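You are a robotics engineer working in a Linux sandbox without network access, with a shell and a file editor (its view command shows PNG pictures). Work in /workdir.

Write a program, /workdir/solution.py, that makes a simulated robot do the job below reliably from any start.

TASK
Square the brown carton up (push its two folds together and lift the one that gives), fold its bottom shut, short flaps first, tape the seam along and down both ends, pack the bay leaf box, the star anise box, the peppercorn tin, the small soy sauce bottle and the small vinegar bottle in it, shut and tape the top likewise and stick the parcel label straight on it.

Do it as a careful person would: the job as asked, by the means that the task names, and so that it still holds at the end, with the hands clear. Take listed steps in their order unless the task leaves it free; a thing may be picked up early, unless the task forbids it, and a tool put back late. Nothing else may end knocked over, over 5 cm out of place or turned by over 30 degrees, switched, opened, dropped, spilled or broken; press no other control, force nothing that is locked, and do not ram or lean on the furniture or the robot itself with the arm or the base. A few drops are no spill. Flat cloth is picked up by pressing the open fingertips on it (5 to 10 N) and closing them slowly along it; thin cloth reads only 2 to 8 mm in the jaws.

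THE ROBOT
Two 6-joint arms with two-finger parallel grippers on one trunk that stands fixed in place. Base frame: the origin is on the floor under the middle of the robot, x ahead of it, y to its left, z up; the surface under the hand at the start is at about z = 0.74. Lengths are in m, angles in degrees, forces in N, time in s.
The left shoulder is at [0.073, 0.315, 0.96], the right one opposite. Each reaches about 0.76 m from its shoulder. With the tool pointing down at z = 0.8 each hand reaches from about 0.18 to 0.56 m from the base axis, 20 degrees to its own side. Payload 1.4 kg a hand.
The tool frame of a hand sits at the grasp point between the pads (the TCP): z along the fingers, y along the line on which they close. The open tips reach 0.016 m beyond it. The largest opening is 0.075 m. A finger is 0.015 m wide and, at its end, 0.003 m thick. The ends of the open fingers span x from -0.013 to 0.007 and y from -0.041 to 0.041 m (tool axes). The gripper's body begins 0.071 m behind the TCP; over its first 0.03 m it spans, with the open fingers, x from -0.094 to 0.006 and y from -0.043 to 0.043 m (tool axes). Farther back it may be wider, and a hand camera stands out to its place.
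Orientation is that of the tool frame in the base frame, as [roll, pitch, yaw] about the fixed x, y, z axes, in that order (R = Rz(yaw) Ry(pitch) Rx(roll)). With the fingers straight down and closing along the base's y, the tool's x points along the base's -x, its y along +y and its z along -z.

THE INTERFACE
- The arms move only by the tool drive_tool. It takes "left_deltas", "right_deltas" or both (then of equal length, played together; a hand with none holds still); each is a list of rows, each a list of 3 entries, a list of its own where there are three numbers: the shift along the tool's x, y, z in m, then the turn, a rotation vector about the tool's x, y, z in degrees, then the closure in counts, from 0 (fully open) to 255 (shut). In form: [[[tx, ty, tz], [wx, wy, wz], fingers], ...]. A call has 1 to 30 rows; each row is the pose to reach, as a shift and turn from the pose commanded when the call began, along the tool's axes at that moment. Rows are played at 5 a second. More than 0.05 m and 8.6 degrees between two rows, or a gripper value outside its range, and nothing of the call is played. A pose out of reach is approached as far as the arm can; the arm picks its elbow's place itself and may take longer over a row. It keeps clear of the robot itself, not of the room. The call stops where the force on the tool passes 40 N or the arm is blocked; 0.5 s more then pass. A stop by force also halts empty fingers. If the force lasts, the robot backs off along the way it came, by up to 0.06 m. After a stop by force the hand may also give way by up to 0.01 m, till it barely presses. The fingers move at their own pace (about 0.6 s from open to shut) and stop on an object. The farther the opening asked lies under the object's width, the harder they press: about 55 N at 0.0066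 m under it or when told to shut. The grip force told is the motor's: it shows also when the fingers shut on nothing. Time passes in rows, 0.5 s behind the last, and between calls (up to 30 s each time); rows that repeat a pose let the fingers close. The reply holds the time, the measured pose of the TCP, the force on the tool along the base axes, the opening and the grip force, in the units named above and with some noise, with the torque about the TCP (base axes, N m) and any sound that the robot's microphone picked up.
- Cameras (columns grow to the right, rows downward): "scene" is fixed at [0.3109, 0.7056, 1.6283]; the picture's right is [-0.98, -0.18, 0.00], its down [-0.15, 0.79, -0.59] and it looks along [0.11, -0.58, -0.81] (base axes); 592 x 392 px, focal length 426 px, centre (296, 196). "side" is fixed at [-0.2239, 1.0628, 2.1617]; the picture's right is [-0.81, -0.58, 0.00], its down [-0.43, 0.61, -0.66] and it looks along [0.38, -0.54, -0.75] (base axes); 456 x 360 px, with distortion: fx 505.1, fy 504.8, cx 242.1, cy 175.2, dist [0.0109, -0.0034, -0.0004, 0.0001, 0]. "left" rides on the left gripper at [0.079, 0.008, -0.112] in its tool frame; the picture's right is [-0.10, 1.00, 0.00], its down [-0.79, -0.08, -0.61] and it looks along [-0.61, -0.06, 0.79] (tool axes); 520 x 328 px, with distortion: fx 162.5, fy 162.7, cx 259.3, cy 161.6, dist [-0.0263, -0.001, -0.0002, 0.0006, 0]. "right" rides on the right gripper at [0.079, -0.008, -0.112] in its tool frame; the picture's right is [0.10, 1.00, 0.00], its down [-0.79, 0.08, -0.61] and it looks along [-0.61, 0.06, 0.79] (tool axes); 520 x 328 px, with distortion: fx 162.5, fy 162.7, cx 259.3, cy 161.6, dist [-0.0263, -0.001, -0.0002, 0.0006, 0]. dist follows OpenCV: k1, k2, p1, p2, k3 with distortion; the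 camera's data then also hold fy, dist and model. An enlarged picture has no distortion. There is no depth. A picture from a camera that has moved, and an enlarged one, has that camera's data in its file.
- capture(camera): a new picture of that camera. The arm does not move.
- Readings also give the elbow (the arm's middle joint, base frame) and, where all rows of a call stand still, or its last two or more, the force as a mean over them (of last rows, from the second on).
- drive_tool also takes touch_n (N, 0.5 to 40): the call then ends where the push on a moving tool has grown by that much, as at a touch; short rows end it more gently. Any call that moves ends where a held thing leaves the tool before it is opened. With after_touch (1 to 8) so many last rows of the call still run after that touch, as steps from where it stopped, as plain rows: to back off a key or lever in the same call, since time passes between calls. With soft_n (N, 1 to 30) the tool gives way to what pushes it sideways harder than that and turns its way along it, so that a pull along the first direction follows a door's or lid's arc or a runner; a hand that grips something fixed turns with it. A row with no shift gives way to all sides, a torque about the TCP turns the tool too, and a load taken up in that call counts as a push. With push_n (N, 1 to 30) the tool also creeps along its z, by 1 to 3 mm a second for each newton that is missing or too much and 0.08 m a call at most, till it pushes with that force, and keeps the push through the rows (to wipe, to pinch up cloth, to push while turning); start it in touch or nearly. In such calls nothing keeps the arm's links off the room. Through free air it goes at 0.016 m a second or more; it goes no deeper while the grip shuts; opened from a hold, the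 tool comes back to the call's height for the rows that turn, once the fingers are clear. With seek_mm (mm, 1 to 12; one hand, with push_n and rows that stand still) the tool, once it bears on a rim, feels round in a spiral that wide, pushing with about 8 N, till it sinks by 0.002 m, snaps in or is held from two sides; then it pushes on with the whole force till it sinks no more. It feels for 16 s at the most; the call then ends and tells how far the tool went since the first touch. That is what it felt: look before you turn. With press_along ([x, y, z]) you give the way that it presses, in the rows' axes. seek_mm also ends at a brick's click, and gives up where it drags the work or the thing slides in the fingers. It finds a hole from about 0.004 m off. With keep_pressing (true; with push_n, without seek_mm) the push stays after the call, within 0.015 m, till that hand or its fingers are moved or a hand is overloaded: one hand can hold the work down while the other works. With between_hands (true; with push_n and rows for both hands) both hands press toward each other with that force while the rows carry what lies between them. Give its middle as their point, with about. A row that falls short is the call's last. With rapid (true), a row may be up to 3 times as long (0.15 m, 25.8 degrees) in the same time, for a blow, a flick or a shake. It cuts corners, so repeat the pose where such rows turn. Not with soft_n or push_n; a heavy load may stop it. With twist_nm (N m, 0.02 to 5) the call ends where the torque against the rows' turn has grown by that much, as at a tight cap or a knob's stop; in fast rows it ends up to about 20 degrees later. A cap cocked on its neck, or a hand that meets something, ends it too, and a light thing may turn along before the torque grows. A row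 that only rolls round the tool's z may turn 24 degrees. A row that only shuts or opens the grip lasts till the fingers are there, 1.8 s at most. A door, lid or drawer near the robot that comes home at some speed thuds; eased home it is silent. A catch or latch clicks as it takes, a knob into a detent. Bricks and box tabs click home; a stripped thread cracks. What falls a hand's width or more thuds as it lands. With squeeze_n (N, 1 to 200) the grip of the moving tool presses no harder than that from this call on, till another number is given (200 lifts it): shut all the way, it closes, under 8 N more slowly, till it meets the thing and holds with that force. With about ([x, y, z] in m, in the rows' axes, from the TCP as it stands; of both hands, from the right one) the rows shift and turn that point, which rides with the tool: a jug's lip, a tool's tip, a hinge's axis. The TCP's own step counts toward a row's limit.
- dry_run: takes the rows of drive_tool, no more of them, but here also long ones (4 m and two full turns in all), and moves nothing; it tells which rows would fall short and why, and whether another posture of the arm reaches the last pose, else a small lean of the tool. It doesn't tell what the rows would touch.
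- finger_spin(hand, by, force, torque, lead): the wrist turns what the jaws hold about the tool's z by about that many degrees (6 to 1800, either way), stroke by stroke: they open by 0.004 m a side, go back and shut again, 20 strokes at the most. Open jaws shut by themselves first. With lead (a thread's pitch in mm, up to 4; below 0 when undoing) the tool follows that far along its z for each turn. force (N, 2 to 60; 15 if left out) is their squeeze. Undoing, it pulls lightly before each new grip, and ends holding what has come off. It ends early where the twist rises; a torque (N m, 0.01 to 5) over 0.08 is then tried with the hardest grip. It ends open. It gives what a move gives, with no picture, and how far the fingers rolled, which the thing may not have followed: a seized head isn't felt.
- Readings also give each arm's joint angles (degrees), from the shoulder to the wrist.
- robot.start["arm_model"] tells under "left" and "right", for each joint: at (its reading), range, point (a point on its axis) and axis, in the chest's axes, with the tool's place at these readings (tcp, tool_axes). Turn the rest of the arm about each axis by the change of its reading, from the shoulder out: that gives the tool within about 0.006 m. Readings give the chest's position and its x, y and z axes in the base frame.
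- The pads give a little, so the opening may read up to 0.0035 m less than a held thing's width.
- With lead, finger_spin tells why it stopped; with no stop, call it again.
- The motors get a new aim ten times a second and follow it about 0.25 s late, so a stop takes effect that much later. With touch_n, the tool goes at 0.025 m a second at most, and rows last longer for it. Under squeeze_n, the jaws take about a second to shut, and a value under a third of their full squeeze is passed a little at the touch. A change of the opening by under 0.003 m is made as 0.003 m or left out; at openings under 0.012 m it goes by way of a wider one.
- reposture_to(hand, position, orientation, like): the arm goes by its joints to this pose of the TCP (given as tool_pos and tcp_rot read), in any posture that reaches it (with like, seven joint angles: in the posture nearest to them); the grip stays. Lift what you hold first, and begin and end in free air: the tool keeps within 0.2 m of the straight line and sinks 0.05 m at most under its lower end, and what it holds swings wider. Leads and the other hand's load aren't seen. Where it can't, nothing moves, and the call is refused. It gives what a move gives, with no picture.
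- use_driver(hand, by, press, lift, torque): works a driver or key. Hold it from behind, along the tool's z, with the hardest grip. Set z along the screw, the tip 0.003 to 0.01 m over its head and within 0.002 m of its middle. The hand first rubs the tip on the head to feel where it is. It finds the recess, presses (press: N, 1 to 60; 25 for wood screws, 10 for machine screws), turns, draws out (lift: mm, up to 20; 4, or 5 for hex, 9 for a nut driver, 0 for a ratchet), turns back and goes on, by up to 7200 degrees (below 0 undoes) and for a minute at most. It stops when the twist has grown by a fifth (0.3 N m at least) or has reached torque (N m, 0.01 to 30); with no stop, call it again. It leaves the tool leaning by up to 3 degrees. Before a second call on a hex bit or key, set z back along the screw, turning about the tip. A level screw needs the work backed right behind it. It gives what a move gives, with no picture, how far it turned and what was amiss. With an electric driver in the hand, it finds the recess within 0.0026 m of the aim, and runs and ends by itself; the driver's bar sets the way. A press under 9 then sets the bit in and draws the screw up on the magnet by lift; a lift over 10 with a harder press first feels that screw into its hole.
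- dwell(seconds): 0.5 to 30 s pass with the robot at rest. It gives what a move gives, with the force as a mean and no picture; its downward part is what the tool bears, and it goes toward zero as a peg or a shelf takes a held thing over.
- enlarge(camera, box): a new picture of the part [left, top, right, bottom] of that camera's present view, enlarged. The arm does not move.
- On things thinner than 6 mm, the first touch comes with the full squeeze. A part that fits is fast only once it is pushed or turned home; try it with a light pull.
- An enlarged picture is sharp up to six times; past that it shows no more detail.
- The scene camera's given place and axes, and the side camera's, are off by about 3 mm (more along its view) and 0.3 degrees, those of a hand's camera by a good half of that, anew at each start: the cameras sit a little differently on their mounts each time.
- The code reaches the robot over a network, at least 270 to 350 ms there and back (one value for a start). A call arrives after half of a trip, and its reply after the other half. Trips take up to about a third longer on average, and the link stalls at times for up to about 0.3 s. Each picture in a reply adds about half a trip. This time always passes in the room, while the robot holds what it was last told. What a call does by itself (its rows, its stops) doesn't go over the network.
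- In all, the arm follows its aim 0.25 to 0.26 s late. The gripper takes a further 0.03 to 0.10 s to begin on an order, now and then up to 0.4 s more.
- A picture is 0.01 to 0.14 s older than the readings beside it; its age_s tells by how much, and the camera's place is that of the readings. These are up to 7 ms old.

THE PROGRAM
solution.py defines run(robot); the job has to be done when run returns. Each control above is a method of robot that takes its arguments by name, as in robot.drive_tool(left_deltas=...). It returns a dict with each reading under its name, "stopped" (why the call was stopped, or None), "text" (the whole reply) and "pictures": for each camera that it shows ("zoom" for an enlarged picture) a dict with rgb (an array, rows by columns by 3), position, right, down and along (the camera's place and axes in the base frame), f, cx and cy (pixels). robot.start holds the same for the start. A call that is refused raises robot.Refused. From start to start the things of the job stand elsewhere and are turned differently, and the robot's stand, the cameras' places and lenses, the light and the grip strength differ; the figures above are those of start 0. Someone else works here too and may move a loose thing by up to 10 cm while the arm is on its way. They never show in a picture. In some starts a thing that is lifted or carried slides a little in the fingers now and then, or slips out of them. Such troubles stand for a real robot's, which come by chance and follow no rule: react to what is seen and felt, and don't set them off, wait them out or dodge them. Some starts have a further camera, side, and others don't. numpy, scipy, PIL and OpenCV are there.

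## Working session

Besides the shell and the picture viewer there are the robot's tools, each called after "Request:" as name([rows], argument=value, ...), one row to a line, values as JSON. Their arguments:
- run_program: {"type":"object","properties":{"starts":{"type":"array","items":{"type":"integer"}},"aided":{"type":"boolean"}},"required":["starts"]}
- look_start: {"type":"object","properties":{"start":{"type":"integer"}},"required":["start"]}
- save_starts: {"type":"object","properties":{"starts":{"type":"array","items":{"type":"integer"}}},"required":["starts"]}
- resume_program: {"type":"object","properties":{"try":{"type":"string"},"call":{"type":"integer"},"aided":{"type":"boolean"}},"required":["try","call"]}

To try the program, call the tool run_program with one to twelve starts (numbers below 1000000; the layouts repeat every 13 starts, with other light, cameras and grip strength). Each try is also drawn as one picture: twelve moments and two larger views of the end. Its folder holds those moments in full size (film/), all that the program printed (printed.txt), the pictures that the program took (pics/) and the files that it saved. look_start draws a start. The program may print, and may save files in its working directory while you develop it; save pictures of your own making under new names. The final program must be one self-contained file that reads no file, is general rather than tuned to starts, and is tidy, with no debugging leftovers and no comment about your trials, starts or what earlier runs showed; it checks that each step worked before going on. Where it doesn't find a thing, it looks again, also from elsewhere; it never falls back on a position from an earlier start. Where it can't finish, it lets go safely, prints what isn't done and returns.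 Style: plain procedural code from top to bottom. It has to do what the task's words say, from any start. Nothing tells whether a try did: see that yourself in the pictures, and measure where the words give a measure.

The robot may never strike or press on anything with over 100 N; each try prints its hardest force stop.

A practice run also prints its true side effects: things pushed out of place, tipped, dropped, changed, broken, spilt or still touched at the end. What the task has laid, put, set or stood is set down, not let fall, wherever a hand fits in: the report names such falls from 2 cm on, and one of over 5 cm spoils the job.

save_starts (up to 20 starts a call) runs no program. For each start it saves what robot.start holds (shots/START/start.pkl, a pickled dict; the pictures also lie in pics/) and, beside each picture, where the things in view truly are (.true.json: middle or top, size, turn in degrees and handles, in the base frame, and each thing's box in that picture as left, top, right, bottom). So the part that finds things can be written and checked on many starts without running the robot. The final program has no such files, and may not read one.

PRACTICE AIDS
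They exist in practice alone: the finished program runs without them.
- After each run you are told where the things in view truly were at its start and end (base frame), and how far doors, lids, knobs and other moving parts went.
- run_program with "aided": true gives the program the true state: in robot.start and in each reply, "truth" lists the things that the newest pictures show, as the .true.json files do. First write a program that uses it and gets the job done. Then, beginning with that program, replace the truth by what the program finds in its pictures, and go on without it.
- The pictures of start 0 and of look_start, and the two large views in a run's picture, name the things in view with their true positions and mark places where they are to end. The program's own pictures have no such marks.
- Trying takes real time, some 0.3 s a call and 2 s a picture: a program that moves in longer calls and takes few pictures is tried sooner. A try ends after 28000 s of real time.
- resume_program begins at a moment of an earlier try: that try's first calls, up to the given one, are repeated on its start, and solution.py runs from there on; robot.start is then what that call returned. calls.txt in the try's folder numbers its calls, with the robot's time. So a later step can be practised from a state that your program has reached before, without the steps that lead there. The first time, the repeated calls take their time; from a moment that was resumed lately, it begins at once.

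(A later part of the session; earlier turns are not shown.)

```bash
cd /workdir && cat new/f_shapes.py new/g_room.py new/h_gun.py new/i_open.py
```

```text
# ---------------------------------------------------------------- the shapes of carton and tape gun

HALF = np.array([0.075, 0.11, 0.0505])
CARD, FLAP, SHORT_FLAP = 0.0035, 0.076, 0.0735
FLAPS = {"left": Y, "right": -Y, "far": X, "near": -X}
OPEN = dict.fromkeys(FLAPS, 0.0)
SHUT = dict.fromkeys(FLAPS, 90.0)
ON_FLAPS, ON_SIDE, ON_BOTTOM = HALF[2] + FLAP, HALF[0] + CARD, HALF[2] + CARD


def flap_frame(name, angle, end=1):
    """A frame on a flap's hinge, in the carton's frame: x along the hinge, y out of the flap's outer face, z toward its free edge."""
    out, up = FLAPS[name], end * UP
    z, y = cos(angle) * up - sin(angle) * out, cos(angle) * out + sin(angle) * up
    return pose(out * HALF + up * (HALF[2] - CARD * (name in HANDS)), np.column_stack([np.cross(y, z), y, z]))


def panels(upper, lower):
    """The walls and flaps of the squared carton, by name, each as a frame and two corners."""
    parts = {}
    for name in FLAPS:
        wide, long, inset = (HALF[0], SHORT_FLAP, CARD) if name in HANDS else (HALF[1], FLAP, 0)
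        parts[name + " wall"] = flap_frame(name, 0), [-wide, 0, 2 * (inset - HALF[2])], [wide, CARD, 0]
        parts[name] = flap_frame(name, upper[name]), [0.003 - wide, 0, 0], [wide - 0.003, CARD, long]
        parts[name + " below"] = flap_frame(name, lower[name], -1), [0.003 - wide, 0, 0], [wide - 0.003, CARD, long]
    return parts


def carton_blocks(B, upper, lower, but=()):
    return [block(B @ F, low, high) for name, (F, low, high) in panels(upper, lower).items() if name not in but]


def flap_grip(name, angle, along, slant, flip, deep, tilt=0.0):
    """The tool's pose, in the carton's frame, for pinching a flap with fingers that slant along its free edge."""
    R = rot(X, -tilt) @ aim([-sin(slant), 0, -cos(slant)], flip * Y)
    return flap_frame(name, angle) @ pose([along, CARD / 2, FLAP - deep], R)


def tipped(xy, yaw, tip, lift=0.0, closed=ON_FLAPS):
    """The carton resting on the table, from lying with its upper flaps toward the robot (tip 0) to standing (tip 90)."""
    return pose([*xy, TABLE + closed * sin(tip) + ON_SIDE * cos(tip) + lift], rot(UP, yaw) @ rot(Y, tip - 90))


ROLLER, ROLLER_RADIUS = np.array([0.1415, -0.0505, 0.0]), 0.012
GUN_WEIGHT, GUN_MIDDLE, GUN_LYING = 4.0, np.array([0.02, 0.0, 0.0]), TABLE + 0.029
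GUN_BALLS = np.vstack([beads([-0.14, -0.017, 0], [-0.04, -0.017, 0], 0.017), [[*(HUB + 0.027 * rot(UP, a)[0]), 0.029] for a in range(0, 360, 60)],
                       beads(ROLLER - 0.017 * UP, ROLLER + 0.017 * UP, ROLLER_RADIUS, n=3), beads([0.105, -0.025, -0.011], [0.105, -0.025, 0.011], 0.018, n=2)])
CARRYING = pose([-0.066, -0.017, -0.003], leaning(0, 30))
WORKING = pose([-0.066, -0.017, -0.003], leaning(0, 10, 180))


def gun_blocks(G):
    return [block(G, [-0.1535, -0.028, -0.018], [-0.026, -0.006, 0.018]), block(G, [-0.03, -0.045, -0.029], [0.092, 0.063, 0.029]),
            block(G, [0.09, -0.063, -0.029], [0.154, -0.01, 0.029])]


def rolling(y, z, slope):
    """The gun, in the carton's frame, with its roller over the seam at y and z and its handle rising at a slope toward +y."""
    R = rot(UP, -90) @ rot(Y, slope) @ rot(X, 90)
    return pose([0, y, z] - R @ ROLLER, R)


# ---------------------------------------------------------------- the room

def room(*but):
    """Blocks that fill what stands in the room, except for the things named; a flap's name leaves out that flap."""
    things, (near, right) = S["things"], S["edges"]
    blocks = [block(pose(), [near, -1.2, 0.6], [1.2, 1.2, TABLE]), block(things["board"], [-0.212, 0, -0.1], [0.212, 0.305, 0.003]),
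              block(pose(), [near + 0.1, right - 0.06, 0], [1.2, -2, 2]), block(pose(), [near + 0.1, right + 1.33, 0], [1.2, 2, 2]),
              block(things["feeder"], [-0.06, -0.028, -0.075], [0.06, 0.085, -0.001])]
    if "label" not in but and "label" in things:
        blocks.append(block(things["label"], [-0.038, -0.057, -0.002], [0.038, 0, 0]))
    if "gun" not in but and "gun" in things:
        blocks += gun_blocks(things["gun"])
    if "carton" not in but and S["upper"]:
        blocks += carton_blocks(things["carton"], S["upper"], S["lower"], but)
    elif "carton" not in but:
        blocks.append(block(things["carton"], [-0.127, -0.26, 0], [0.127, 0.11, 0.008]))
    return blocks + [block(things[name], -good["size"] / 2, good["size"] / 2) for name, good in GOODS.items() if name in things and name not in but]


def glance(place, radius=0.2, hands=HANDS):
    """Pictures of a place from the fixed cameras and from those hands that see it."""
    pictures = [look(camera, place, radius) for camera in S["whole"]]
    for hand in hands:
        lens = here(hand) @ pose(LENS)
        if unit(place - lens[:3, 3]) @ lens[:3, :3] @ [-0.61, 0, 0.79] > 0.55:
            pictures.append(look(hand))
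    return pictures


def search(name, pictures, near=None, within=0.13):
    """A thing's pose and whether it shows clearly; it is sought near a place if one is given."""
    low, high = ((0.25, -0.7), (0.8, 0.75)) if near is None else (near[:2] - within, near[:2] + within)
    if name == "carton":
        T, score = find_flat(pictures, np.maximum(low, (0.3, -0.15)), np.minimum(high, (0.66, 0.4)))
    elif name == "board":
        T, score = find(pictures, BOARD_PROBES, TABLE + 0.005, (0.52, -0.3), (0.85, 0.25), np.arange(-18, 19, 6), 0.02, BOARD)
    elif name == "gun":
        T, score = find(pictures, GUN_PROBES, GUN_LYING, low, high, np.arange(-180, 180, 15), 0.02)
    elif name == "label":
        T, score = find(pictures, np.vstack([LABEL_PROBES, weighed(FEEDER_PROBES, 0.3)]), TABLE + 0.075, low, high, np.arange(-140, -39, 10), 0.016)
    elif name == "tray":
        T, score = find(pictures, TRAY_PROBES, TABLE + 0.012, low, high, np.arange(0, 180, 10), 0.02)
    else:
        good = GOODS[name]
        T, score = find(pictures, good["probes"], TABLE + 0.004 + good["size"][2] / 2, low, high,
                        [0] if good["round"] else np.arange(-180, 180, 15), 0.008 if good["round"] else 0.012)
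    log("  seen", name, T[:3, 3], round(yaw_of(T)), round(score, 2), true_miss(name, T))  #dbg
    return T, score > 0.4


def find_all(pictures):
    things = S["things"]
    for name in ["carton", "board", "gun", "label", "tray", *GOODS]:
        near = things["tray"][:3, 3] if name in GOODS else None
        things[name], clear = search(name, pictures, near, 0.15)
        if not clear:
            things[name], clear = search(name, glance(things[name][:3, 3], 0.3) + pictures, near, 0.2)
        if not clear:
            raise Trouble(f"the {name} is not to be seen")
    things["feeder"] = things["label"]
    S["edges"] = table_edges(pictures)


def survey():
    open_cameras()
    pictures, rows = measure_arms()
    S.update(survey=([{key: picture[key] for key in ("camera", "given", "read")} for picture in pictures], rows), upper=None, lower=None)
    for hand in HANDS:
        travel(hand, rest_pose(hand), [block(pose(), [0.2, -1, 0.6], [1.2, 1, 0.85])])
    pictures += [look(camera, np.array([0.48, y, TABLE]), 0.22) for camera in S["whole"] for y in (-0.35, 0.0, 0.4)] + [look(hand) for hand in HANDS]
    find_all(pictures)


def look_again(name, hands=HANDS):
    """Finds a thing anew near where it was last seen; tells whether it has stayed there."""
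    before, pictures = S["things"][name], []
    for radius in (0.25 if name == "carton" else 0.2, 0.33):
        pictures += glance(before[:3, 3], radius, hands)
        T, clear = search(name, pictures, before[:3, 3])
        if clear:
            S["things"][name], S["last seen in"] = T, pictures
            distance, angle = apart(before, T)
            return distance < 0.02 and angle < 12
    raise Trouble(f"the {name} is not to be seen")


def best_grip(hand, grips, stops, opening, flaw=0, **options):
    """Of many tool poses in a thing's frame, the one with most room at all stops (the thing's pose, blocks, balls), and that room."""
    score = np.min([ease(hand, T @ grips, blocks, balls, opening, **options) for T, blocks, balls in stops], 0)
    k = (score - flaw).argmax()
    return k, score[k]


# ---------------------------------------------------------------- taking the tape gun and laying it down

def take_gun(grip):
    """Grips the lying gun by its handle and lifts it; returns where it lay."""
    for _ in range(4):
        travel("right", backed(S["things"]["gun"] @ grip, 0.085), room(), 0.06)
        if not look_again("gun", ["right"]):
            continue
        T = S["things"]["gun"] @ grip
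        go("right", backed(T, 0.04), step=0.02)
        settle("right", backed(T, 0.04))
        go("right", told("right") @ pose([0, 0, 0.04]), step=0.015)
        jaws("right", 0.0, squeeze_n=200)
        if 0.018 < width("right") < 0.026:
            G = S["things"].pop("gun")
            S["load"]["right"], S["weight"]["right"] = carried(inv(grip), GUN_BALLS), (GUN_WEIGHT, apply(inv(grip), GUN_MIDDLE))
            log("  gun grip", mm((inv(G) @ here("right"))[:3, 3] - grip[:3, 3]), rotvec(T[:3, :3].T @ here("right")[:3, :3]).round(1), width("right"))  #dbg
            S["told"]["right"] = T
            go("right", moved(T, 0.01 * UP), moved(T, 0.05 * UP), step=0.015)
            return G
        jaws("right", 0.06)
        go("right", backed(T, 0.085))
    raise Trouble("the tape gun could not be gripped")


def lay_gun(G, grip):
    T = G @ grip
    travel("right", moved(T, 0.05 * UP), room())
    go("right", moved(T, 0.012 * UP), step=0.015)
    settle("right", moved(T, 0.012 * UP), 1)
    S["load"]["right"], S["weight"]["right"] = None, (0, NONE)
    go("right", moved(told("right"), -0.014 * UP), step=0.004)
    jaws("right", 0.06)
    go("right", backed(told("right"), 0.08), step=0.02)
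    S["things"]["gun"] = G


def parking_place():
    """A place out of the way where the gun lies so that it can be gripped both for carrying and for work."""
    (near, right), C = S["edges"], S["things"]["carton"]
    G = flat_poses(lattice((near + 0.02, right + 0.05), (0.6, 0.0), 0.02, np.arange(-180, 180, 10)), GUN_LYING)
    balls = G[:, None, :3, 3] + GUN_BALLS[:, :3] @ G[:, :3, :3].transpose(0, 2, 1)
    hub, blocks = G[:, :3, 3] + G[:, :3, :3] @ HUB, room("gun")
    clear = (gaps(balls, blocks[1:] + [block(C, [-0.18, -0.4, 0], [0.14, 0.11, 0.1])]) - GUN_BALLS[:, 3]).min(1)
    aside = np.linalg.norm(balls[..., :2] - [0.46, C[1, 3] - 0.08], axis=2).min(1)
    inside = np.minimum(hub[:, 0] - near, hub[:, 1] - right - 0.02)
    score = np.minimum(np.minimum(clear / 0.035, (inside - 0.03) / 0.04), 1)
    G, score, aside, inside = (v[score > min(0.3, score.max() - 0.1)] for v in (G, score, aside, inside))
    for T in (G @ CARRYING, G @ WORKING, backed(G @ WORKING, 0.085)):
        score = np.minimum(score, ease("right", T, blocks, (), 0.06) / 0.8)
    k = (score + np.minimum(aside, 0.42) / 0.3 + inside).argmax()
    log("  parking", G[k, :2, 3], round(yaw_of(G[k])), "score", score[k].round(2), "aside", aside[k].round(2))  #dbg
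    return G[k]


def park_gun():
    S["gun's home"] = take_gun(CARRYING)
    lay_gun(parking_place(), CARRYING)


def return_gun():
    take_gun(CARRYING)
    lay_gun(S["gun's home"], CARRYING)


# ---------------------------------------------------------------- squaring the carton up and standing it up

FOLD_AXES = {"left": aim([0.3, -0.9, -1], [0, 1, -0.9]), "right": aim([0.3, 0.65, -1], [0, 1, 0.65])}


def beside_fold(hand, y, z):
    return S["things"]["carton"] @ tip_at([-0.02, y, z], FOLD_AXES[hand])


def feel_table():
    """Rests the shut fingertips on the table beside both folds, and puts the arms' measure right by it; returns how high the tips read."""
    outside = {"left": 0.135, "right": -0.287}
    for _ in range(4):
        for hand in ("right", "left"):
            travel(hand, beside_fold(hand, outside[hand], 0.045), room(), 0.0)
        if look_again("carton"):
            break
    for z in (-0.012, -0.022, -0.032):
        together({hand: [beside_fold(hand, outside[hand], z)] for hand in HANDS}, 0.008)
        if all(tip_of(hand)[2] > TABLE + z + 0.008 for hand in HANDS):
            break
    together({hand: [beside_fold(hand, outside[hand], tip_of(hand)[2] - TABLE - 0.006)] for hand in HANDS}, 0.008)
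    log("  touched", z, *[mm(tip_height(here(hand)) - TABLE) for hand in HANDS])  #dbg
    solve_flaws(*S["survey"], [(hand, read_pose(hand), TABLE) for hand in HANDS])
    S["told"] = {hand: truly(hand, S["sent"][hand]) for hand in HANDS}
    pictures = [dict(picture, T=camera_pose(picture)) for picture in S["last seen in"]]
    S["things"]["carton"] = search("carton", pictures, S["things"]["carton"][:3, 3], 0.02)[0]
    return {hand: tip_of(hand)[2] - TABLE for hand in HANDS}


def keep_heights(heights, shifts=dict.fromkeys(HANDS, NONE), tries=1):
    """Shifts the hands and brings their fingertips to these heights above the table."""
    for _ in range(tries):
        misses = {hand: TABLE + heights[hand] - tip_of(hand)[2] for hand in HANDS}
        if tries > 1 and max(map(abs, misses.values())) < 0.0005:
            break
        together({hand: [moved(told(hand), shifts[hand] + misses[hand] * UP)] for hand in HANDS}, 0.005)


def fold_arc(R, angle):
    """The right tool, which met the flat carton's fold at R, where that fold is when the walls have opened by an angle."""
    C = S["things"]["carton"]
    shift = 0.15 * (1 - cos(angle)) * C[:3, 1] + (0.15 * sin(angle) - 0.017 * min(angle / 90, 1)) * UP
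    return pose(R[:3, 3] + shift, rot(C[:3, 0], 0.3 * min(angle, 70)) @ R[:3, :3])


def break_fold(ground, height, force):
    """Pushes the folds together, the right one at a height, and lifts that one; tells how it went and where both tools met the folds."""
    across, heights = S["things"]["carton"][:3, 1], {"left": ground["left"] - 0.0005, "right": ground["right"] + height}
    together({"left": [beside_fold("left", 0.128, heights["left"])], "right": [beside_fold("right", -0.28, heights["right"])]}, 0.008)
    keep_heights(heights, tries=6)
    for _ in range(4):
        keep_heights(heights, {"left": -0.006 * across, "right": 0.008 * across})
    keep_heights(heights, tries=5)
    L, R = here("left"), here("right")

    def span():
        return np.linalg.norm(tip_of("left") - tip_of("right"))

    def squeeze(angle, push):
        together({"left": [pushing("left", L, -0.85 * push * across - 2 * UP)], "right": [pushing("right", fold_arc(R, angle), push * (across - 0.05 * UP))]}, 0.008)
        log("  squeeze", angle, push, mm(tip_of("right") - apply(R, TIP)), mm(tip_of("left") - apply(L, TIP)), "span", mm(span()), truth_line())  #dbg

    flat = span()
    log("  at folds", *[mm(apply(inv(S["things"]["carton"]), tip_of(hand))) for hand in HANDS], "want", mm(heights["right"]), "span", mm(flat))  #dbg
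    outcome = "over" if flat < 0.362 else None
    for angle, push in ((0, 7), (7, 12), (10, force), (22, 0.8 * force), (34, 8)):
        if outcome is None:
            squeeze(angle, push)
            outcome = "over" if flat - span() > 0.012 + angle / 2000 else None
    if outcome is None and flat - span() > 0.011:
        return "open", L, R
    R = moved(R, 0.02 * UP * (outcome == "over"))
    together({"left": [pushing("left", L, -4 * across - 2 * UP)], "right": [pushing("right", R, 3 * across)]}, 0.008)
    together({"left": [L, beside_fold("left", 0.135, 0.02)], "right": [R, beside_fold("right", -0.287, 0.025)]}, 0.008)
    return outcome, L, R


def square_up():
    """Opens the flat carton and leans it far over the other way until its creases keep it square."""
    ground, height, force = feel_table(), 0.0095, 17
    for _ in range(8):
        outcome, L, R = break_fold(ground, height, force)
        if outcome == "open":
            break
        height, force = (height - 0.0015, force) if outcome == "over" else (height + 0.001, 23)
        look_again("carton")
    else:
        raise Trouble("the carton does not open")
    C = S["things"]["carton"]
    ahead, across = C[:3, 0], C[:3, 1]
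    angles = np.linspace(37, 122, 26)
    play({"right": [pushing("right", fold_arc(R, a), max(3, 8 - a / 20) * rot(ahead, -24) @ across) for a in angles],
          "left": [pushing("left", tip_at(apply(L, TIP), rot(ahead, -np.clip(a - 60, 0, 12)) @ L[:3, :3]), -4 * across - 3 * UP) for a in angles]})
    log("  over", mm(tip_of("right") - apply(fold_arc(R, angles[-1]), TIP)), truth_line("over"))  #dbg
    for _ in range(4):
        wait(30)
    play({"right": [fold_arc(R, a) for a in range(115, 50, -6)], "left": [moved(here("left"), 0.003 * k * (across + 1.5 * UP)) for k in range(11)]})
    S["upper"], S["lower"] = dict(OPEN), dict(OPEN)
    S["things"]["carton"] = tipped(apply(C, [0, (inv(C) @ L @ pose(TIP))[1, 3] - 0.113, 0])[:2], yaw_of(C), 0)
    log("  square", truth_line("square"))  #dbg


def stand_up(closed):
    """Hooks the lying carton's highest flap, tips the carton onto its other end and stands it where its flaps can be folded."""
    find_carton()
    B, W = S["things"]["carton"], folding_place(closed)
    options = [(along, slant, flip, tilt) for along in (-0.03, 0, 0.03, 0.06) for slant in (0, 15, 30, 45, 60) for flip in (1, -1) for tilt in (20, 30, 40)]

    def carton(tip, hooked):
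        pivot = B[:2, 3] + B[:2, :2] @ [0, 0] - B[:2, 2] * (closed - closed * cos(tip) + ON_SIDE * sin(tip))
        share = np.clip((tip - hooked) / (90 - hooked), 0, 1)
        share = share * share * (3 - 2 * share)
        yaw = math.degrees(math.atan2(-B[1, 2], -B[0, 2]))
        return tipped(pivot + share * (W[:2, 3] - pivot), yaw + share * (yaw_of(W) - yaw), tip, 0.012 * min(1, 5 * share), closed)

    choices = []
    for hand in HANDS:
        s, blocks = -SIDE[hand], room("carton")
        loose = np.array([flap_grip("far", 0, s * along, s * slant, flip, 0.014, tilt) for along, slant, flip, tilt in options])
        tight = np.array([flap_grip("far", 0, s * along, s * slant, flip, 0.014) for along, slant, flip, _ in options])
        score = np.min([ease(hand, T, blocks + carton_blocks(B, S["upper"], S["lower"], ["far"]), (), 0.05) for T in (B @ loose, backed(B @ loose, 0.06))]
                       + [ease(hand, carton(tip, 30) @ tight, blocks) for tip in (45, 60, 75, 90)], 0)
        choices += [(min(room_left, 0.8) - option[3] / 150 - abs(option[0]) * 2 - option[1] / 400, hand, option, room_left) for option, room_left in zip(options, score)]
    _, hand, (along, slant, flip, tilt), score = max(choices)
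    log("  stand-up", hand, along, slant, flip, tilt, round(score, 2))  #dbg

    def grip(tip):
        return carton(tip, tilt) @ flap_grip("far", 0, -SIDE[hand] * along, -SIDE[hand] * slant, flip, 0.014, max(tilt - tip, 0))

    travel(OTHER[hand], rest_pose(OTHER[hand]), room())
    travel(hand, backed(grip(0), 0.06), room(), 0.05)
    settle(hand, backed(grip(0), 0.06))
    go(hand, told(hand) @ pose([0, 0, 0.06]), step=0.012)
    log("  at flap", mm(tip_of(hand) - apply(grip(0), TIP)), truth_line("at flap"))  #dbg
    for tip in range(10, tilt + 1, 10):
        S["opening"][hand] = 0.012 + 0.04 * sin(tilt - tip) / cos(tilt - tip)
        go(hand, grip(tip - 5), grip(tip), step=0.012)
    log("  hooked", truth_line("hooked"))  #dbg
    jaws(hand, 0.0, squeeze_n=20)
    if not 0.0015 < width(hand) < 0.006:
        raise Trouble("the carton's flap was missed")
    play({hand: [grip(tip) for tip in np.linspace(tilt, 90, 22)[1:]]})
    go(hand, moved(told(hand), -0.014 * UP), step=0.004)
    jaws(hand, 0.03)
    go(hand, backed(told(hand), 0.055), step=0.02)
    S["things"]["carton"] = W
    log("  stood", truth_line("stood"))  #dbg
```

```bash
cd /workdir && cat new/j_flaps.py new/k_tape.py new/l_turn.py
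```

```text
# ---------------------------------------------------------------- folding the flaps

SHORT_GRIPS = {hand: flap_grip(hand, 0, 0, -30 * SIDE[hand], SIDE[hand], 0.015) for hand in HANDS}
PAD_GAP = 0.04


def pad_pose(hand, angle, off=0.001):
    """The tool, in the carton's frame, with the pad of its outer finger on the short flap of its side."""
    s = SIDE[hand]
    lean = np.interp(angle, [95, 145], [22, 8]) if hand == "left" else 34
    R = aim([0.13, -s * sin(lean), -cos(lean)], Y)
    place = apply(flap_frame(hand, angle), [-0.028 * s, CARD + off, np.interp(angle, [90, 140], [0.053, 0.043])])
    return tip_at(place, R, TIP + s * PAD_GAP / 2 * Y)


def corner_grip(name, angle, slant):
    """The left hand, in the carton's frame, pinching a long flap at its left corner."""
    s = 1 if name == "near" else -1
    return flap_grip(name, angle, 0.092 * s, slant * s, -s, 0.02)


def best_place(needs, height, yaws, further=None, step=0.0125):
    """Where the standing carton leaves most room for tool poses in its frame, each as (hand, pose or a choice of poses, opening, load); also that room.

    The best few places are also judged by the function further."""
    near, blocks = S["edges"][0] - 0.04 * (height == ON_BOTTOM), room("carton")
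    B = flat_poses(lattice((0.34, -0.16), (0.55, 0.21), step, yaws), TABLE + height)
    rim = np.vstack([np.linspace([s * 0.08, -0.115, 0], [s * 0.08, 0.115, 0], 7) for s in (-1, 0, 1)]) + (0.012 - height) * UP
    rim = B[:, None, :3, 3] + rim @ B[:, :3, :3].transpose(0, 2, 1)
    score = np.minimum((rim[..., 0].min(1) - near) / 0.025, np.minimum(gaps(rim, blocks[1:]).min(1) / 0.04, 1))
    total = score.copy()
    for hand, T, opening, load in needs:
        B, score, total = (v[score >= min(0.15, score.max())] for v in (B, score, total))
        own = np.max([ease(hand, B @ one, blocks, (), opening, load) for one in T.reshape(-1, 4, 4)], 0)
        score, total = np.minimum(score, own), total + own
    bonus = 0.5 * total / (1 + len(needs))
    if further:
        few = np.argsort(-score - bonus)[:150:5]
        B, score, bonus = B[few], np.minimum(score[few], [further(T) for T in B[few]]), bonus[few]
    k = (score + bonus).argmax()
    log("  place", B[k, :2, 3], round(yaw_of(B[k])), "score", score[k].round(2))  #dbg
    return B[k], score[k]


def folding_needs(slant):
    needs = [(hand, T, PAD_GAP, None) for hand in HANDS for T in (SHORT_GRIPS[hand], backed(SHORT_GRIPS[hand], 0.055), pad_pose(hand, 0), pad_pose(hand, 98))]
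    needs += [("left", corner_grip(name, angle, slant), 0.004, None) for name in ("far", "near") for angle in (78, 0, 45)]
    return needs + [("left", pad_pose("left", 150), PAD_GAP, None), ("left", backed(corner_grip("near", 0, slant), 0.05), 0.04, None)]


def folding_place(height):
    places = {slant: best_place(folding_needs(slant), height, np.arange(-10, 46, 5)) for slant in (80, 70)}
    S["slant"] = max(places, key=lambda slant: places[slant][1] + slant / 100)
    return places[S["slant"]][0]


def pinch(grips, squeeze):
    """Grips flaps of the standing carton, given for each hand as the tool's pose in the carton's frame."""
    for _ in range(5):
        for hand, grip in grips.items():
            travel(hand, backed(S["things"]["carton"] @ grip, 0.06), room(), 0.045)
        if not find_carton("pinch"):
            continue
        goals = {hand: S["things"]["carton"] @ grip for hand, grip in grips.items()}
        together({hand: [backed(T, 0.045), backed(T, 0.004)] for hand, T in goals.items()}, 0.012)
        for hand, T in goals.items():
            settle(hand, T, 4)
        S["opening"].update(dict.fromkeys(grips, 0.0))
        play({hand: [told(hand)] * 2 for hand in grips}, squeeze_n=squeeze)
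        log("  pinch", *[(hand, width(hand), mm(tip_of(hand) - apply(T, TIP))) for hand, T in goals.items()], truth_line())  #dbg
        if all(0.0015 < width(hand) < 0.006 for hand in grips):
            return
        let_flaps_go(grips, 0.045)
    raise Trouble("a flap of the carton could not be gripped")


def let_flaps_go(hands, opening):
    S["opening"].update(dict.fromkeys(hands, opening))
    play({hand: [told(hand)] * 2 for hand in hands})
    together({hand: [backed(told(hand), 0.06)] for hand in hands}, 0.015)


def push_short_flap(hand, angles, held):
    """Folds the short flap that a hand pinches with the pad of its outer finger, while the other hand holds the carton at the pose held."""
    B = S["things"]["carton"]
    jaws(hand, PAD_GAP)
    go(hand, B @ pad_pose(hand, 0, 0.019), step=0.012)
    S["trim"][hand] = NONE
    for angle in angles:
        force = -np.interp(angle, [0, 12, 40, 75, 100, 140], [0, 1.5, 6.5, 6.5, 5, 5.5]) * (B @ flap_frame(hand, angle))[:3, 1]
        misses = servo({hand: effort(B @ pad_pose(hand, angle), force), OTHER[hand]: effort(held, -2 * UP - force * (X + Y), free=UP)})
        if angle in (48, angles[-1]): log("  push", hand, angle, *[mm(m) for m in misses.values()], truth_line())  #dbg
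    S["upper"][hand] = 90


def pinch_long_flap(name):
    """Pinches a long flap at its left corner; returns the tool's pose in that flap's frame."""
    grip = corner_grip(name, 0, S["slant"])
    pinch({"left": grip}, 55)
    B, F = S["things"]["carton"], flap_frame(name, 0)
    miss = (B @ F)[:3, :3].T @ (here("left")[:3, 3] - (B @ grip)[:3, 3])
    S["things"]["carton"] = moved(B, miss[1] * (B @ F)[:3, 1])
    return moved(inv(F) @ grip, miss * (X + UP))


def roll_long_flap(name, grip, angles, most=0):
    """Turns the long flap that the left hand pinches through angles, pressing the carton down; most is how far it has been bent before."""
    path = []
    for angle in angles:
        most, F = max(most, angle), S["things"]["carton"] @ flap_frame(name, angle)
        moment = max(0, min(0.4, 0.015 * most) - 0.0125 * (most - angle))
        path.append(pushing("left", F @ grip, -18 * moment * UP, F[:3, 0] * moment * (1 - 18 * grip[2, 3] * sin(angle))))
    play({"left": path})
    log("  roll", name, angle, mm(here("left")[:3, 3] - (F @ grip)[:3, 3]), rotvec((F @ grip)[:3, :3].T @ here("left")[:3, :3]).round(), truth_line())  #dbg
    S["upper"][name] = angle


def crease_long_flap(name, grip, start):
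    roll_long_flap(name, grip, np.arange(start, 81, 2.5))
    wait(10)
    roll_long_flap(name, grip, np.arange(76, 45, -3), 80)


def fold_flaps(height):
    """Folds the standing carton's upper short flaps in and creases the long ones, which stay half shut, and takes it to where it is taped."""
    find_carton("fold")
    W, then_to = folding_place(height), taping_place(height)
    pinch(SHORT_GRIPS, 30)
    for T in line(S["things"]["carton"], W, 0.02, 5.0) + [W]:
        servo({hand: effort(T @ SHORT_GRIPS[hand], -1.5 * UP, free=UP) for hand in HANDS})
    S["things"]["carton"] = W
    log("  placed", mm(W[:3, 3]), round(yaw_of(W)), truth_line("placed"))  #dbg
    push_short_flap("left", (0, 12, 24, 36, 48, 62, 76, 90, 105, 120, 134, 146, 150), W @ SHORT_GRIPS["right"])
    wait(12)
    together({"left": [W @ pad_pose("left", angle) for angle in (120, 95, 70)] + [backed(W @ pad_pose("left", 70), 0.06)],
              "right": [W @ SHORT_GRIPS["right"]]}, 0.015)
    grip = pinch_long_flap("far")
    push_short_flap("right", (0, 12, 24, 36, 48, 62, 76, 90, 100), S["things"]["carton"] @ flap_frame("far", 0) @ grip)
    roll_long_flap("far", grip, np.arange(2.5, 46, 2.5))
    go("right", backed(told("right"), 0.09), step=0.015)
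    travel("right", rest_pose("right"), room())
    crease_long_flap("far", grip, 47.5)
    let_flaps_go(["left"], 0.025)
    grip = pinch_long_flap("near")
    crease_long_flap("near", grip, 2.5)
    play({"left": [T @ flap_frame("near", 46) @ grip for T in line(S["things"]["carton"], then_to, 0.008, 2.5)]})
    S["things"]["carton"] = then_to
    let_flaps_go(["left"], 0.025)
    log("  folded", truth_line("folded"))  #dbg


# ---------------------------------------------------------------- taping a seam

TOP, END = HALF[2] + CARD, HALF[1] + CARD
TAPE_DOWN = 0.058
GUN_WAY = [(-END - 0.035, TOP - TAPE_DOWN, 86), (-END - ROLLER_RADIUS, TOP + 0.02, 86), (0.0, TOP + ROLLER_RADIUS, 75),
           (0.07, TOP + ROLLER_RADIUS, 40), (END + ROLLER_RADIUS, TOP, 40), (END + ROLLER_RADIUS, TOP - TAPE_DOWN, 40)]
STEADIES = np.array([tip_at([x, y, TOP], leaning(way, tilt, roll)) for x in (0.035, 0.048, 0.06) for y in (0.05, 0.01, -0.03) for way in (-120, -150)
                     for tilt in (38, 48) for roll in range(-180, 180, 30)])


def on_roof(above):
    """The left hand, in the carton's frame, with a fingertip on each long flap."""
    return tip_at([0, 0.08, TOP + above], aim([0, -sin(47), -cos(47)], X))


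def gun_outline(B, *stop):
    T = B @ rolling(*stop) @ WORKING
    return np.vstack([outline("right", T), carried(B @ rolling(*stop), GUN_BALLS)])


def steadying(B):
    """The left hand's pose for holding the carton down beside the seam while the gun is at its left end, and the room it has."""
    balls = np.vstack([gun_outline(B, *stop) for stop in GUN_WAY[3:]])
    blocks = room("carton", "gun") + carton_blocks(B, SHUT, SHUT)
    score = np.min([ease("left", T, blocks, balls) for T in (B @ STEADIES, moved(B @ STEADIES, 0.04 * UP))], 0)
    k = (np.minimum(score, 0.65) + 0.2 * score + STEADIES[:, :2, 3] @ [-8, 2]).argmax()
    return STEADIES[k], score[k]


def taping_place(height):
    load = carried(inv(WORKING), GUN_BALLS)
    needs = [("right", rolling(*stop) @ WORKING, 0.022, load) for stop in GUN_WAY[::-1]]
    needs += [("left", T, 0.045, None) for T in (on_roof(0), on_roof(0.09), backed(corner_grip("near", 46, S["slant"]), 0.06))]

    def between_hands(B):
        first = ease("left", B @ on_roof(0)[None], (), np.vstack([gun_outline(B, *stop) for stop in GUN_WAY[:3]]), 0.045)[0]
        log("     ", B[:2, 3], round(yaw_of(B)), first.round(2), steadying(B)[1].round(2)) if S.get("verbose") else None  #dbg
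        return min(first, steadying(B)[1])

    return best_place(needs, height, np.arange(45, 71, 5), between_hands)[0]


def press_roof():
    """Presses both long flaps shut with the left hand, and keeps them so."""
    for _ in range(4):
        travel("left", S["things"]["carton"] @ on_roof(0.095), room(), WIDE)
        if find_carton("roof"):
            break
    B = S["things"]["carton"]
    go("left", B @ on_roof(0.065), step=0.015)
    for above, force, S["opening"]["left"] in ((0.055, 0, WIDE), (0.04, 2, WIDE), (0.03, 7, WIDE), (0.02, 11, 0.065), (0.01, 14, 0.055), (0, 17, 0.045), (0, 17, 0.045)):
        miss = servo({"left": effort(B @ on_roof(above), -force * UP, free=UP * (above == 0))})["left"]
    log("  roof", mm(miss), truth_line("roof"))  #dbg
    if abs(miss[2]) > 0.012:
        raise Trouble("the long flaps do not lie flat")
    S["upper"] = dict(SHUT)


def roll_to(y, z, slope, way, force):
    """Takes the gun's roller to y and z over the seam, pushing along a way; returns the y and z where it has got to."""
    B = S["things"]["carton"]
    G, way = B @ rolling(y, z, slope), B[:3, :3] @ way
    T = G @ WORKING
    moment = np.cross(apply(G, ROLLER) - T[:3, 3], force * way)
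    S["trim"]["right"] = S["trim"]["right"] - way * (way @ S["trim"]["right"])
    miss = servo({"right": effort(T, force * way, moment, way, apply(inv(WORKING), ROLLER))}, 0.012)["right"] @ B[:3, :3]
    log("  roll", mm([y, z]), round(slope), round(force, 1), "at", mm(miss + [0, y, z]), "trim", mm(S["trim"]["right"] @ B[:3, :3]), true_roller(), said())  #dbg
    return np.array([y, z]) + miss[1:]


def tape_seam():
    """Lays one strip of tape up the carton's right end, along the seam and down its left end."""
    lay = take_gun(WORKING)
    press_roof()
    B, low, rim, level = S["things"]["carton"], TOP - TAPE_DOWN, END + ROLLER_RADIUS, TOP + ROLLER_RADIUS
    travel("right", B @ rolling(*GUN_WAY[0]) @ WORKING, room())
    for y in (-rim - 0.02, -rim - 0.008):
        roll_to(y, low, 86, NONE, 0)
    for force in (2, 5, 5):
        wall = roll_to(-rim, low, 86, Y, force)[0]
    for z in np.arange(low + 0.01, TOP + 0.04, 0.01):
        y = roll_to(wall, z, 86, Y, np.interp(z, [TOP - 0.03, TOP], [5, 3]))[0]
        if y > wall + 0.012:
            break
    for y in np.linspace(y, 0.0, 6):
        roll_to(y, level, np.interp(y, [-0.1, -0.03], [86, 75]), -UP, 5)
    truth_line("half")  #dbg
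    go("left", here("left"), backed(here("left"), 0.1), step=0.015)
    travel("left", rest_pose("left"), room(), 0.0)
    for y in np.linspace(0.0, 0.07, 5)[1:]:
        top = roll_to(y, level, np.interp(y, [0, 0.07], [75, 40]), -UP, 5)[1]
    hold = B @ steadying(B)[0]
    travel("left", moved(hold, 0.04 * UP), room())
    for above, force in ((0.015, 0), (0, 6), (0, 16)):
        servo({"left": effort(moved(hold, above * UP), -force * UP, free=UP * (above == 0))})
    for y in np.arange(0.085, rim + 0.04, 0.008):
        wall, z = roll_to(y, top, 40, -UP, 3.5)
        if z < top - 0.008:
            break
    truth_line("edge")  #dbg
    for z in np.linspace(z, top - level + low, 6):
        wall = roll_to(wall, z, 40, -Y, 4.5)[0]
    truth_line("down")  #dbg
    for slope in (48, 56, 64):
        roll_to(wall, z, slope, -Y, 4.5)
    truth_line("cut")  #dbg
    roll_to(wall + 0.02, z, 50, NONE, 0)
    go("left", here("left"), backed(here("left"), 0.08), step=0.015)
    travel("left", rest_pose("left"), room())
    go("right", B @ rolling(wall + 0.03, TOP + 0.07, 50) @ WORKING, step=0.015)
    lay_gun(lay, WORKING)
    truth_line("taped"); shot("taped", "scene", radius=0.16); shot("taped", "side", radius=0.16)  #dbg




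# ---------------------------------------------------------------- turning the carton over

PIVOT, HEEL = np.array([0.0, 0.078, HALF[2] - 0.018]), np.array([0.0, 0.003 - HALF[1], -ON_FLAPS])
REACH = np.linalg.norm(PIVOT - HEEL)
ON_END = pose([0, 0, END - ON_FLAPS], rot(X, 90))


def nips(hand):
    """Tool poses, in a level frame on the axis that the carton swings about, with a corner of the lower pad on a long wall and the other finger above it."""
    s, poses, corners = SIDE[hand], [], []
    for skew, tilt, roll in itertools.product((-45, -30, -15, 15, 30, 45), (50, 60, 70), (-105, -90, -75, 75, 90, 105)):
        R = leaning(90 + 90 * s + skew, tilt, roll)
        if WIDE * abs(R[2, 1]) > 0.056 and abs(R[0, 0]) > 0.24:
            corners.append(TIP + [-0.01 * s * np.sign(R[0, 0]), -WIDE / 2 * np.sign(R[2, 1]), 0])
            poses.append(tip_at(s * ON_SIDE * X, R, corners[-1]))
    return np.array(poses), np.array(corners)


def swing(B, then):
    """The way of that level frame, for a carton that stands at B and is to lie on its end where it would stand at then."""
    first, heel = B @ pose(PIVOT), apply(then @ ON_END, HEEL) * (X + Y) + TABLE * UP
    arc = [pose(heel + REACH * (cos(a) * UP - sin(a) * then[:3, 1]), then[:3, :3]) for a in np.linspace(0, math.degrees(math.acos((PIVOT[1] + END - 0.004) / REACH)), 7)]
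    top = moved(first, (TABLE + REACH + 0.012 - first[2, 3]) * UP)
    return [first] + line(first, top, 0.02) + line(top, moved(arc[0], 0.012 * UP), 0.03, 8.0) + arc[1:]


def upturned(B):
    return B @ pose(NONE, rot(X, 180))


def tumble(B, W, n):
    """Poses of the carton, just clear of the table, from lying on an end to standing at W."""
    corners = np.array(list(itertools.product([0], [-END, END], [-ON_BOTTOM, ON_FLAPS])))
    path = []
    for s in np.linspace(0, 1, n):
        R = rot(UP, s * wrap(yaw_of(W) - yaw_of(B))) @ B[:3, :3] @ rot(X, 90 * s)
        path.append(pose([*(B[:2, 3] + s * (W[:2, 3] - B[:2, 3])), TABLE + 0.015 - (corners @ R[2]).min()], R))
    return path


def end_grips():
    """Poses on the open carton's long flaps at which the hand keeps clear of the other flaps."""
    grips, own = [], hand_balls(0.045)
    for name, along, slant, flip in itertools.product(("far", "near"), np.arange(-0.06, 0.07, 0.02), range(-40, 41, 10), (1, -1)):
        T = flap_grip(name, 0, along, slant, flip, 0.02)
        if (gaps(apply(T, own[:, :3]), carton_blocks(pose(), OPEN, SHUT, [name])) - own[:, 3]).min() > 0.02:
            grips.append(T)
    return np.array(grips)


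END_GRIPS = end_grips()


def end_grip(B, W):
    """The room, the hand and its pose on a long flap for standing the carton up from its end."""
    blocks, path = room("carton"), tumble(B, W, 5)
    stops = [B @ END_GRIPS, backed(B @ END_GRIPS, 0.06), backed(W @ END_GRIPS, 0.06)] + [T @ END_GRIPS for T in path[1:]]
    score = np.array([np.min([ease(hand, T, blocks, (), 0.045) for T in stops], 0) for hand in HANDS])
    h, k = np.unravel_index((np.minimum(score, 0.7) + 0.1 * score - 2 * np.abs(END_GRIPS[:, 1, 3]) + 0.2 * np.abs(END_GRIPS[:, 2, 2])).argmax(), score.shape)
    return score[h, k], HANDS[h], END_GRIPS[k]


def plan_swing(B, W):
    """Where the standing carton is best laid on its end, and for each hand its pose and the corner of its pad."""
    blocks, options = room("carton"), {}
    for hand in HANDS:
        poses, corners = nips(hand)
        score = np.min([ease(hand, B @ pose(PIVOT + shift) @ poses, blocks, (), WIDE) for shift in (0.03 * SIDE[hand] * X, NONE, 0.1 * UP)], 0)
        options[hand] = [v[score > min(0.5, score.max() - 0.1)] for v in (poses, corners, score)]

    def judge(then):
        way = swing(B, then)
        scores = {hand: np.min([first] + [ease(hand, T @ poses, blocks, (), WIDE) for T in way[-7::3]], 0) for hand, (poses, _, first) in options.items()}
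        return scores

    def further(then):
        return min(*[score.max() for score in judge(then).values()], end_grip(upturned(then @ ON_END), W)[0])

    needs, places = [(hand, inv(B) @ swing(B, B)[-1] @ options[hand][0], WIDE, None) for hand in HANDS], []
    for hand in HANDS:
        score = np.minimum(*[ease(hand, W @ T, blocks, (), 0.045) for T in (END_GRIPS, backed(END_GRIPS, 0.06))])
        ends = backed(upturned(ON_END) @ END_GRIPS[score > min(0.5, score.max() - 0.05)][::2], 0.06)
        places.append(best_place([(hand, ends, 0.045, None)] + needs, ON_FLAPS, np.arange(30, 131, 10), further, 0.025))
    then = max(places, key=lambda place: place[1])[0]
    return then, {hand: [v[score.argmax()] for v in options[hand][:2]] for hand, score in judge(then).items()}


def lay_on_end(W):
    """Nips the carton high up between two pads, lifts it so that it swings, and lowers it onto its right end."""
    for _ in range(4):
        then, grips = plan_swing(S["things"]["carton"], W)
        for hand, (T, _) in grips.items():
            travel(hand, S["things"]["carton"] @ pose(PIVOT + 0.035 * SIDE[hand] * X + 0.01 * UP) @ T, room(), WIDE)
        if find_carton("nip"):
            break
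    way = swing(S["things"]["carton"], then)

    def nip(F, force, off=0.0):
        out = {hand: SIDE[hand] * F[:3, 0] for hand in HANDS}
        misses = servo({hand: effort(moved(F @ T, off * out[hand]), -force * out[hand], np.cross(F[:3, :3] @ T[:3, :3] @ corner, -force * out[hand]), out[hand] * (force > 0), corner)
                        for hand, (T, corner) in grips.items()}, 0.012)
        if max(np.abs(m).max() for m in misses.values()) > 0.012: log("  nip", mm(F[:3, 3]), force, *[mm(m @ F[:3, :3]) for m in misses.values()])  #dbg

    for force, off in ((0, 0.02), (0, 0.01), (0, 0.006), (3, 0), (8, 0)):
        nip(way[0], force, off)
    for F in way[1:]:
        nip(F, 8)
    for force, off in ((3, 0), (0, 0.01), (0, 0.04)):
        nip(way[-1], force, off)
    S["things"]["carton"], S["upper"], S["lower"] = upturned(then @ ON_END), dict(OPEN), dict(SHUT)


def stand_from_end(W):
    """Pinches a long flap of the carton that lies on its end, and stands it at W."""
    find_carton("on end")
    score, hand, grip = end_grip(S["things"]["carton"], W)
    log("  end grip", hand, round(score, 2), mm(grip[:3, 3]), grip[:3, 2])  #dbg
    travel(OTHER[hand], rest_pose(OTHER[hand]), room())
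    pinch({hand: grip}, 55)
    play({hand: [T @ grip for T in tumble(S["things"]["carton"], W, 25)]})
    log("  in air", truth_line("in air"))  #dbg
    go(hand, moved(W @ grip, -0.003 * UP), step=0.004)
    S["things"]["carton"] = W
    let_flaps_go([hand], 0.03)
    log("  stood", mm(W[:3, 3]), round(yaw_of(W)), truth_line("stood"))  #dbg


def turn_over():
    find_carton("turn")
    W = packing_place()
    lay_on_end(W)
    stand_from_end(W)
```

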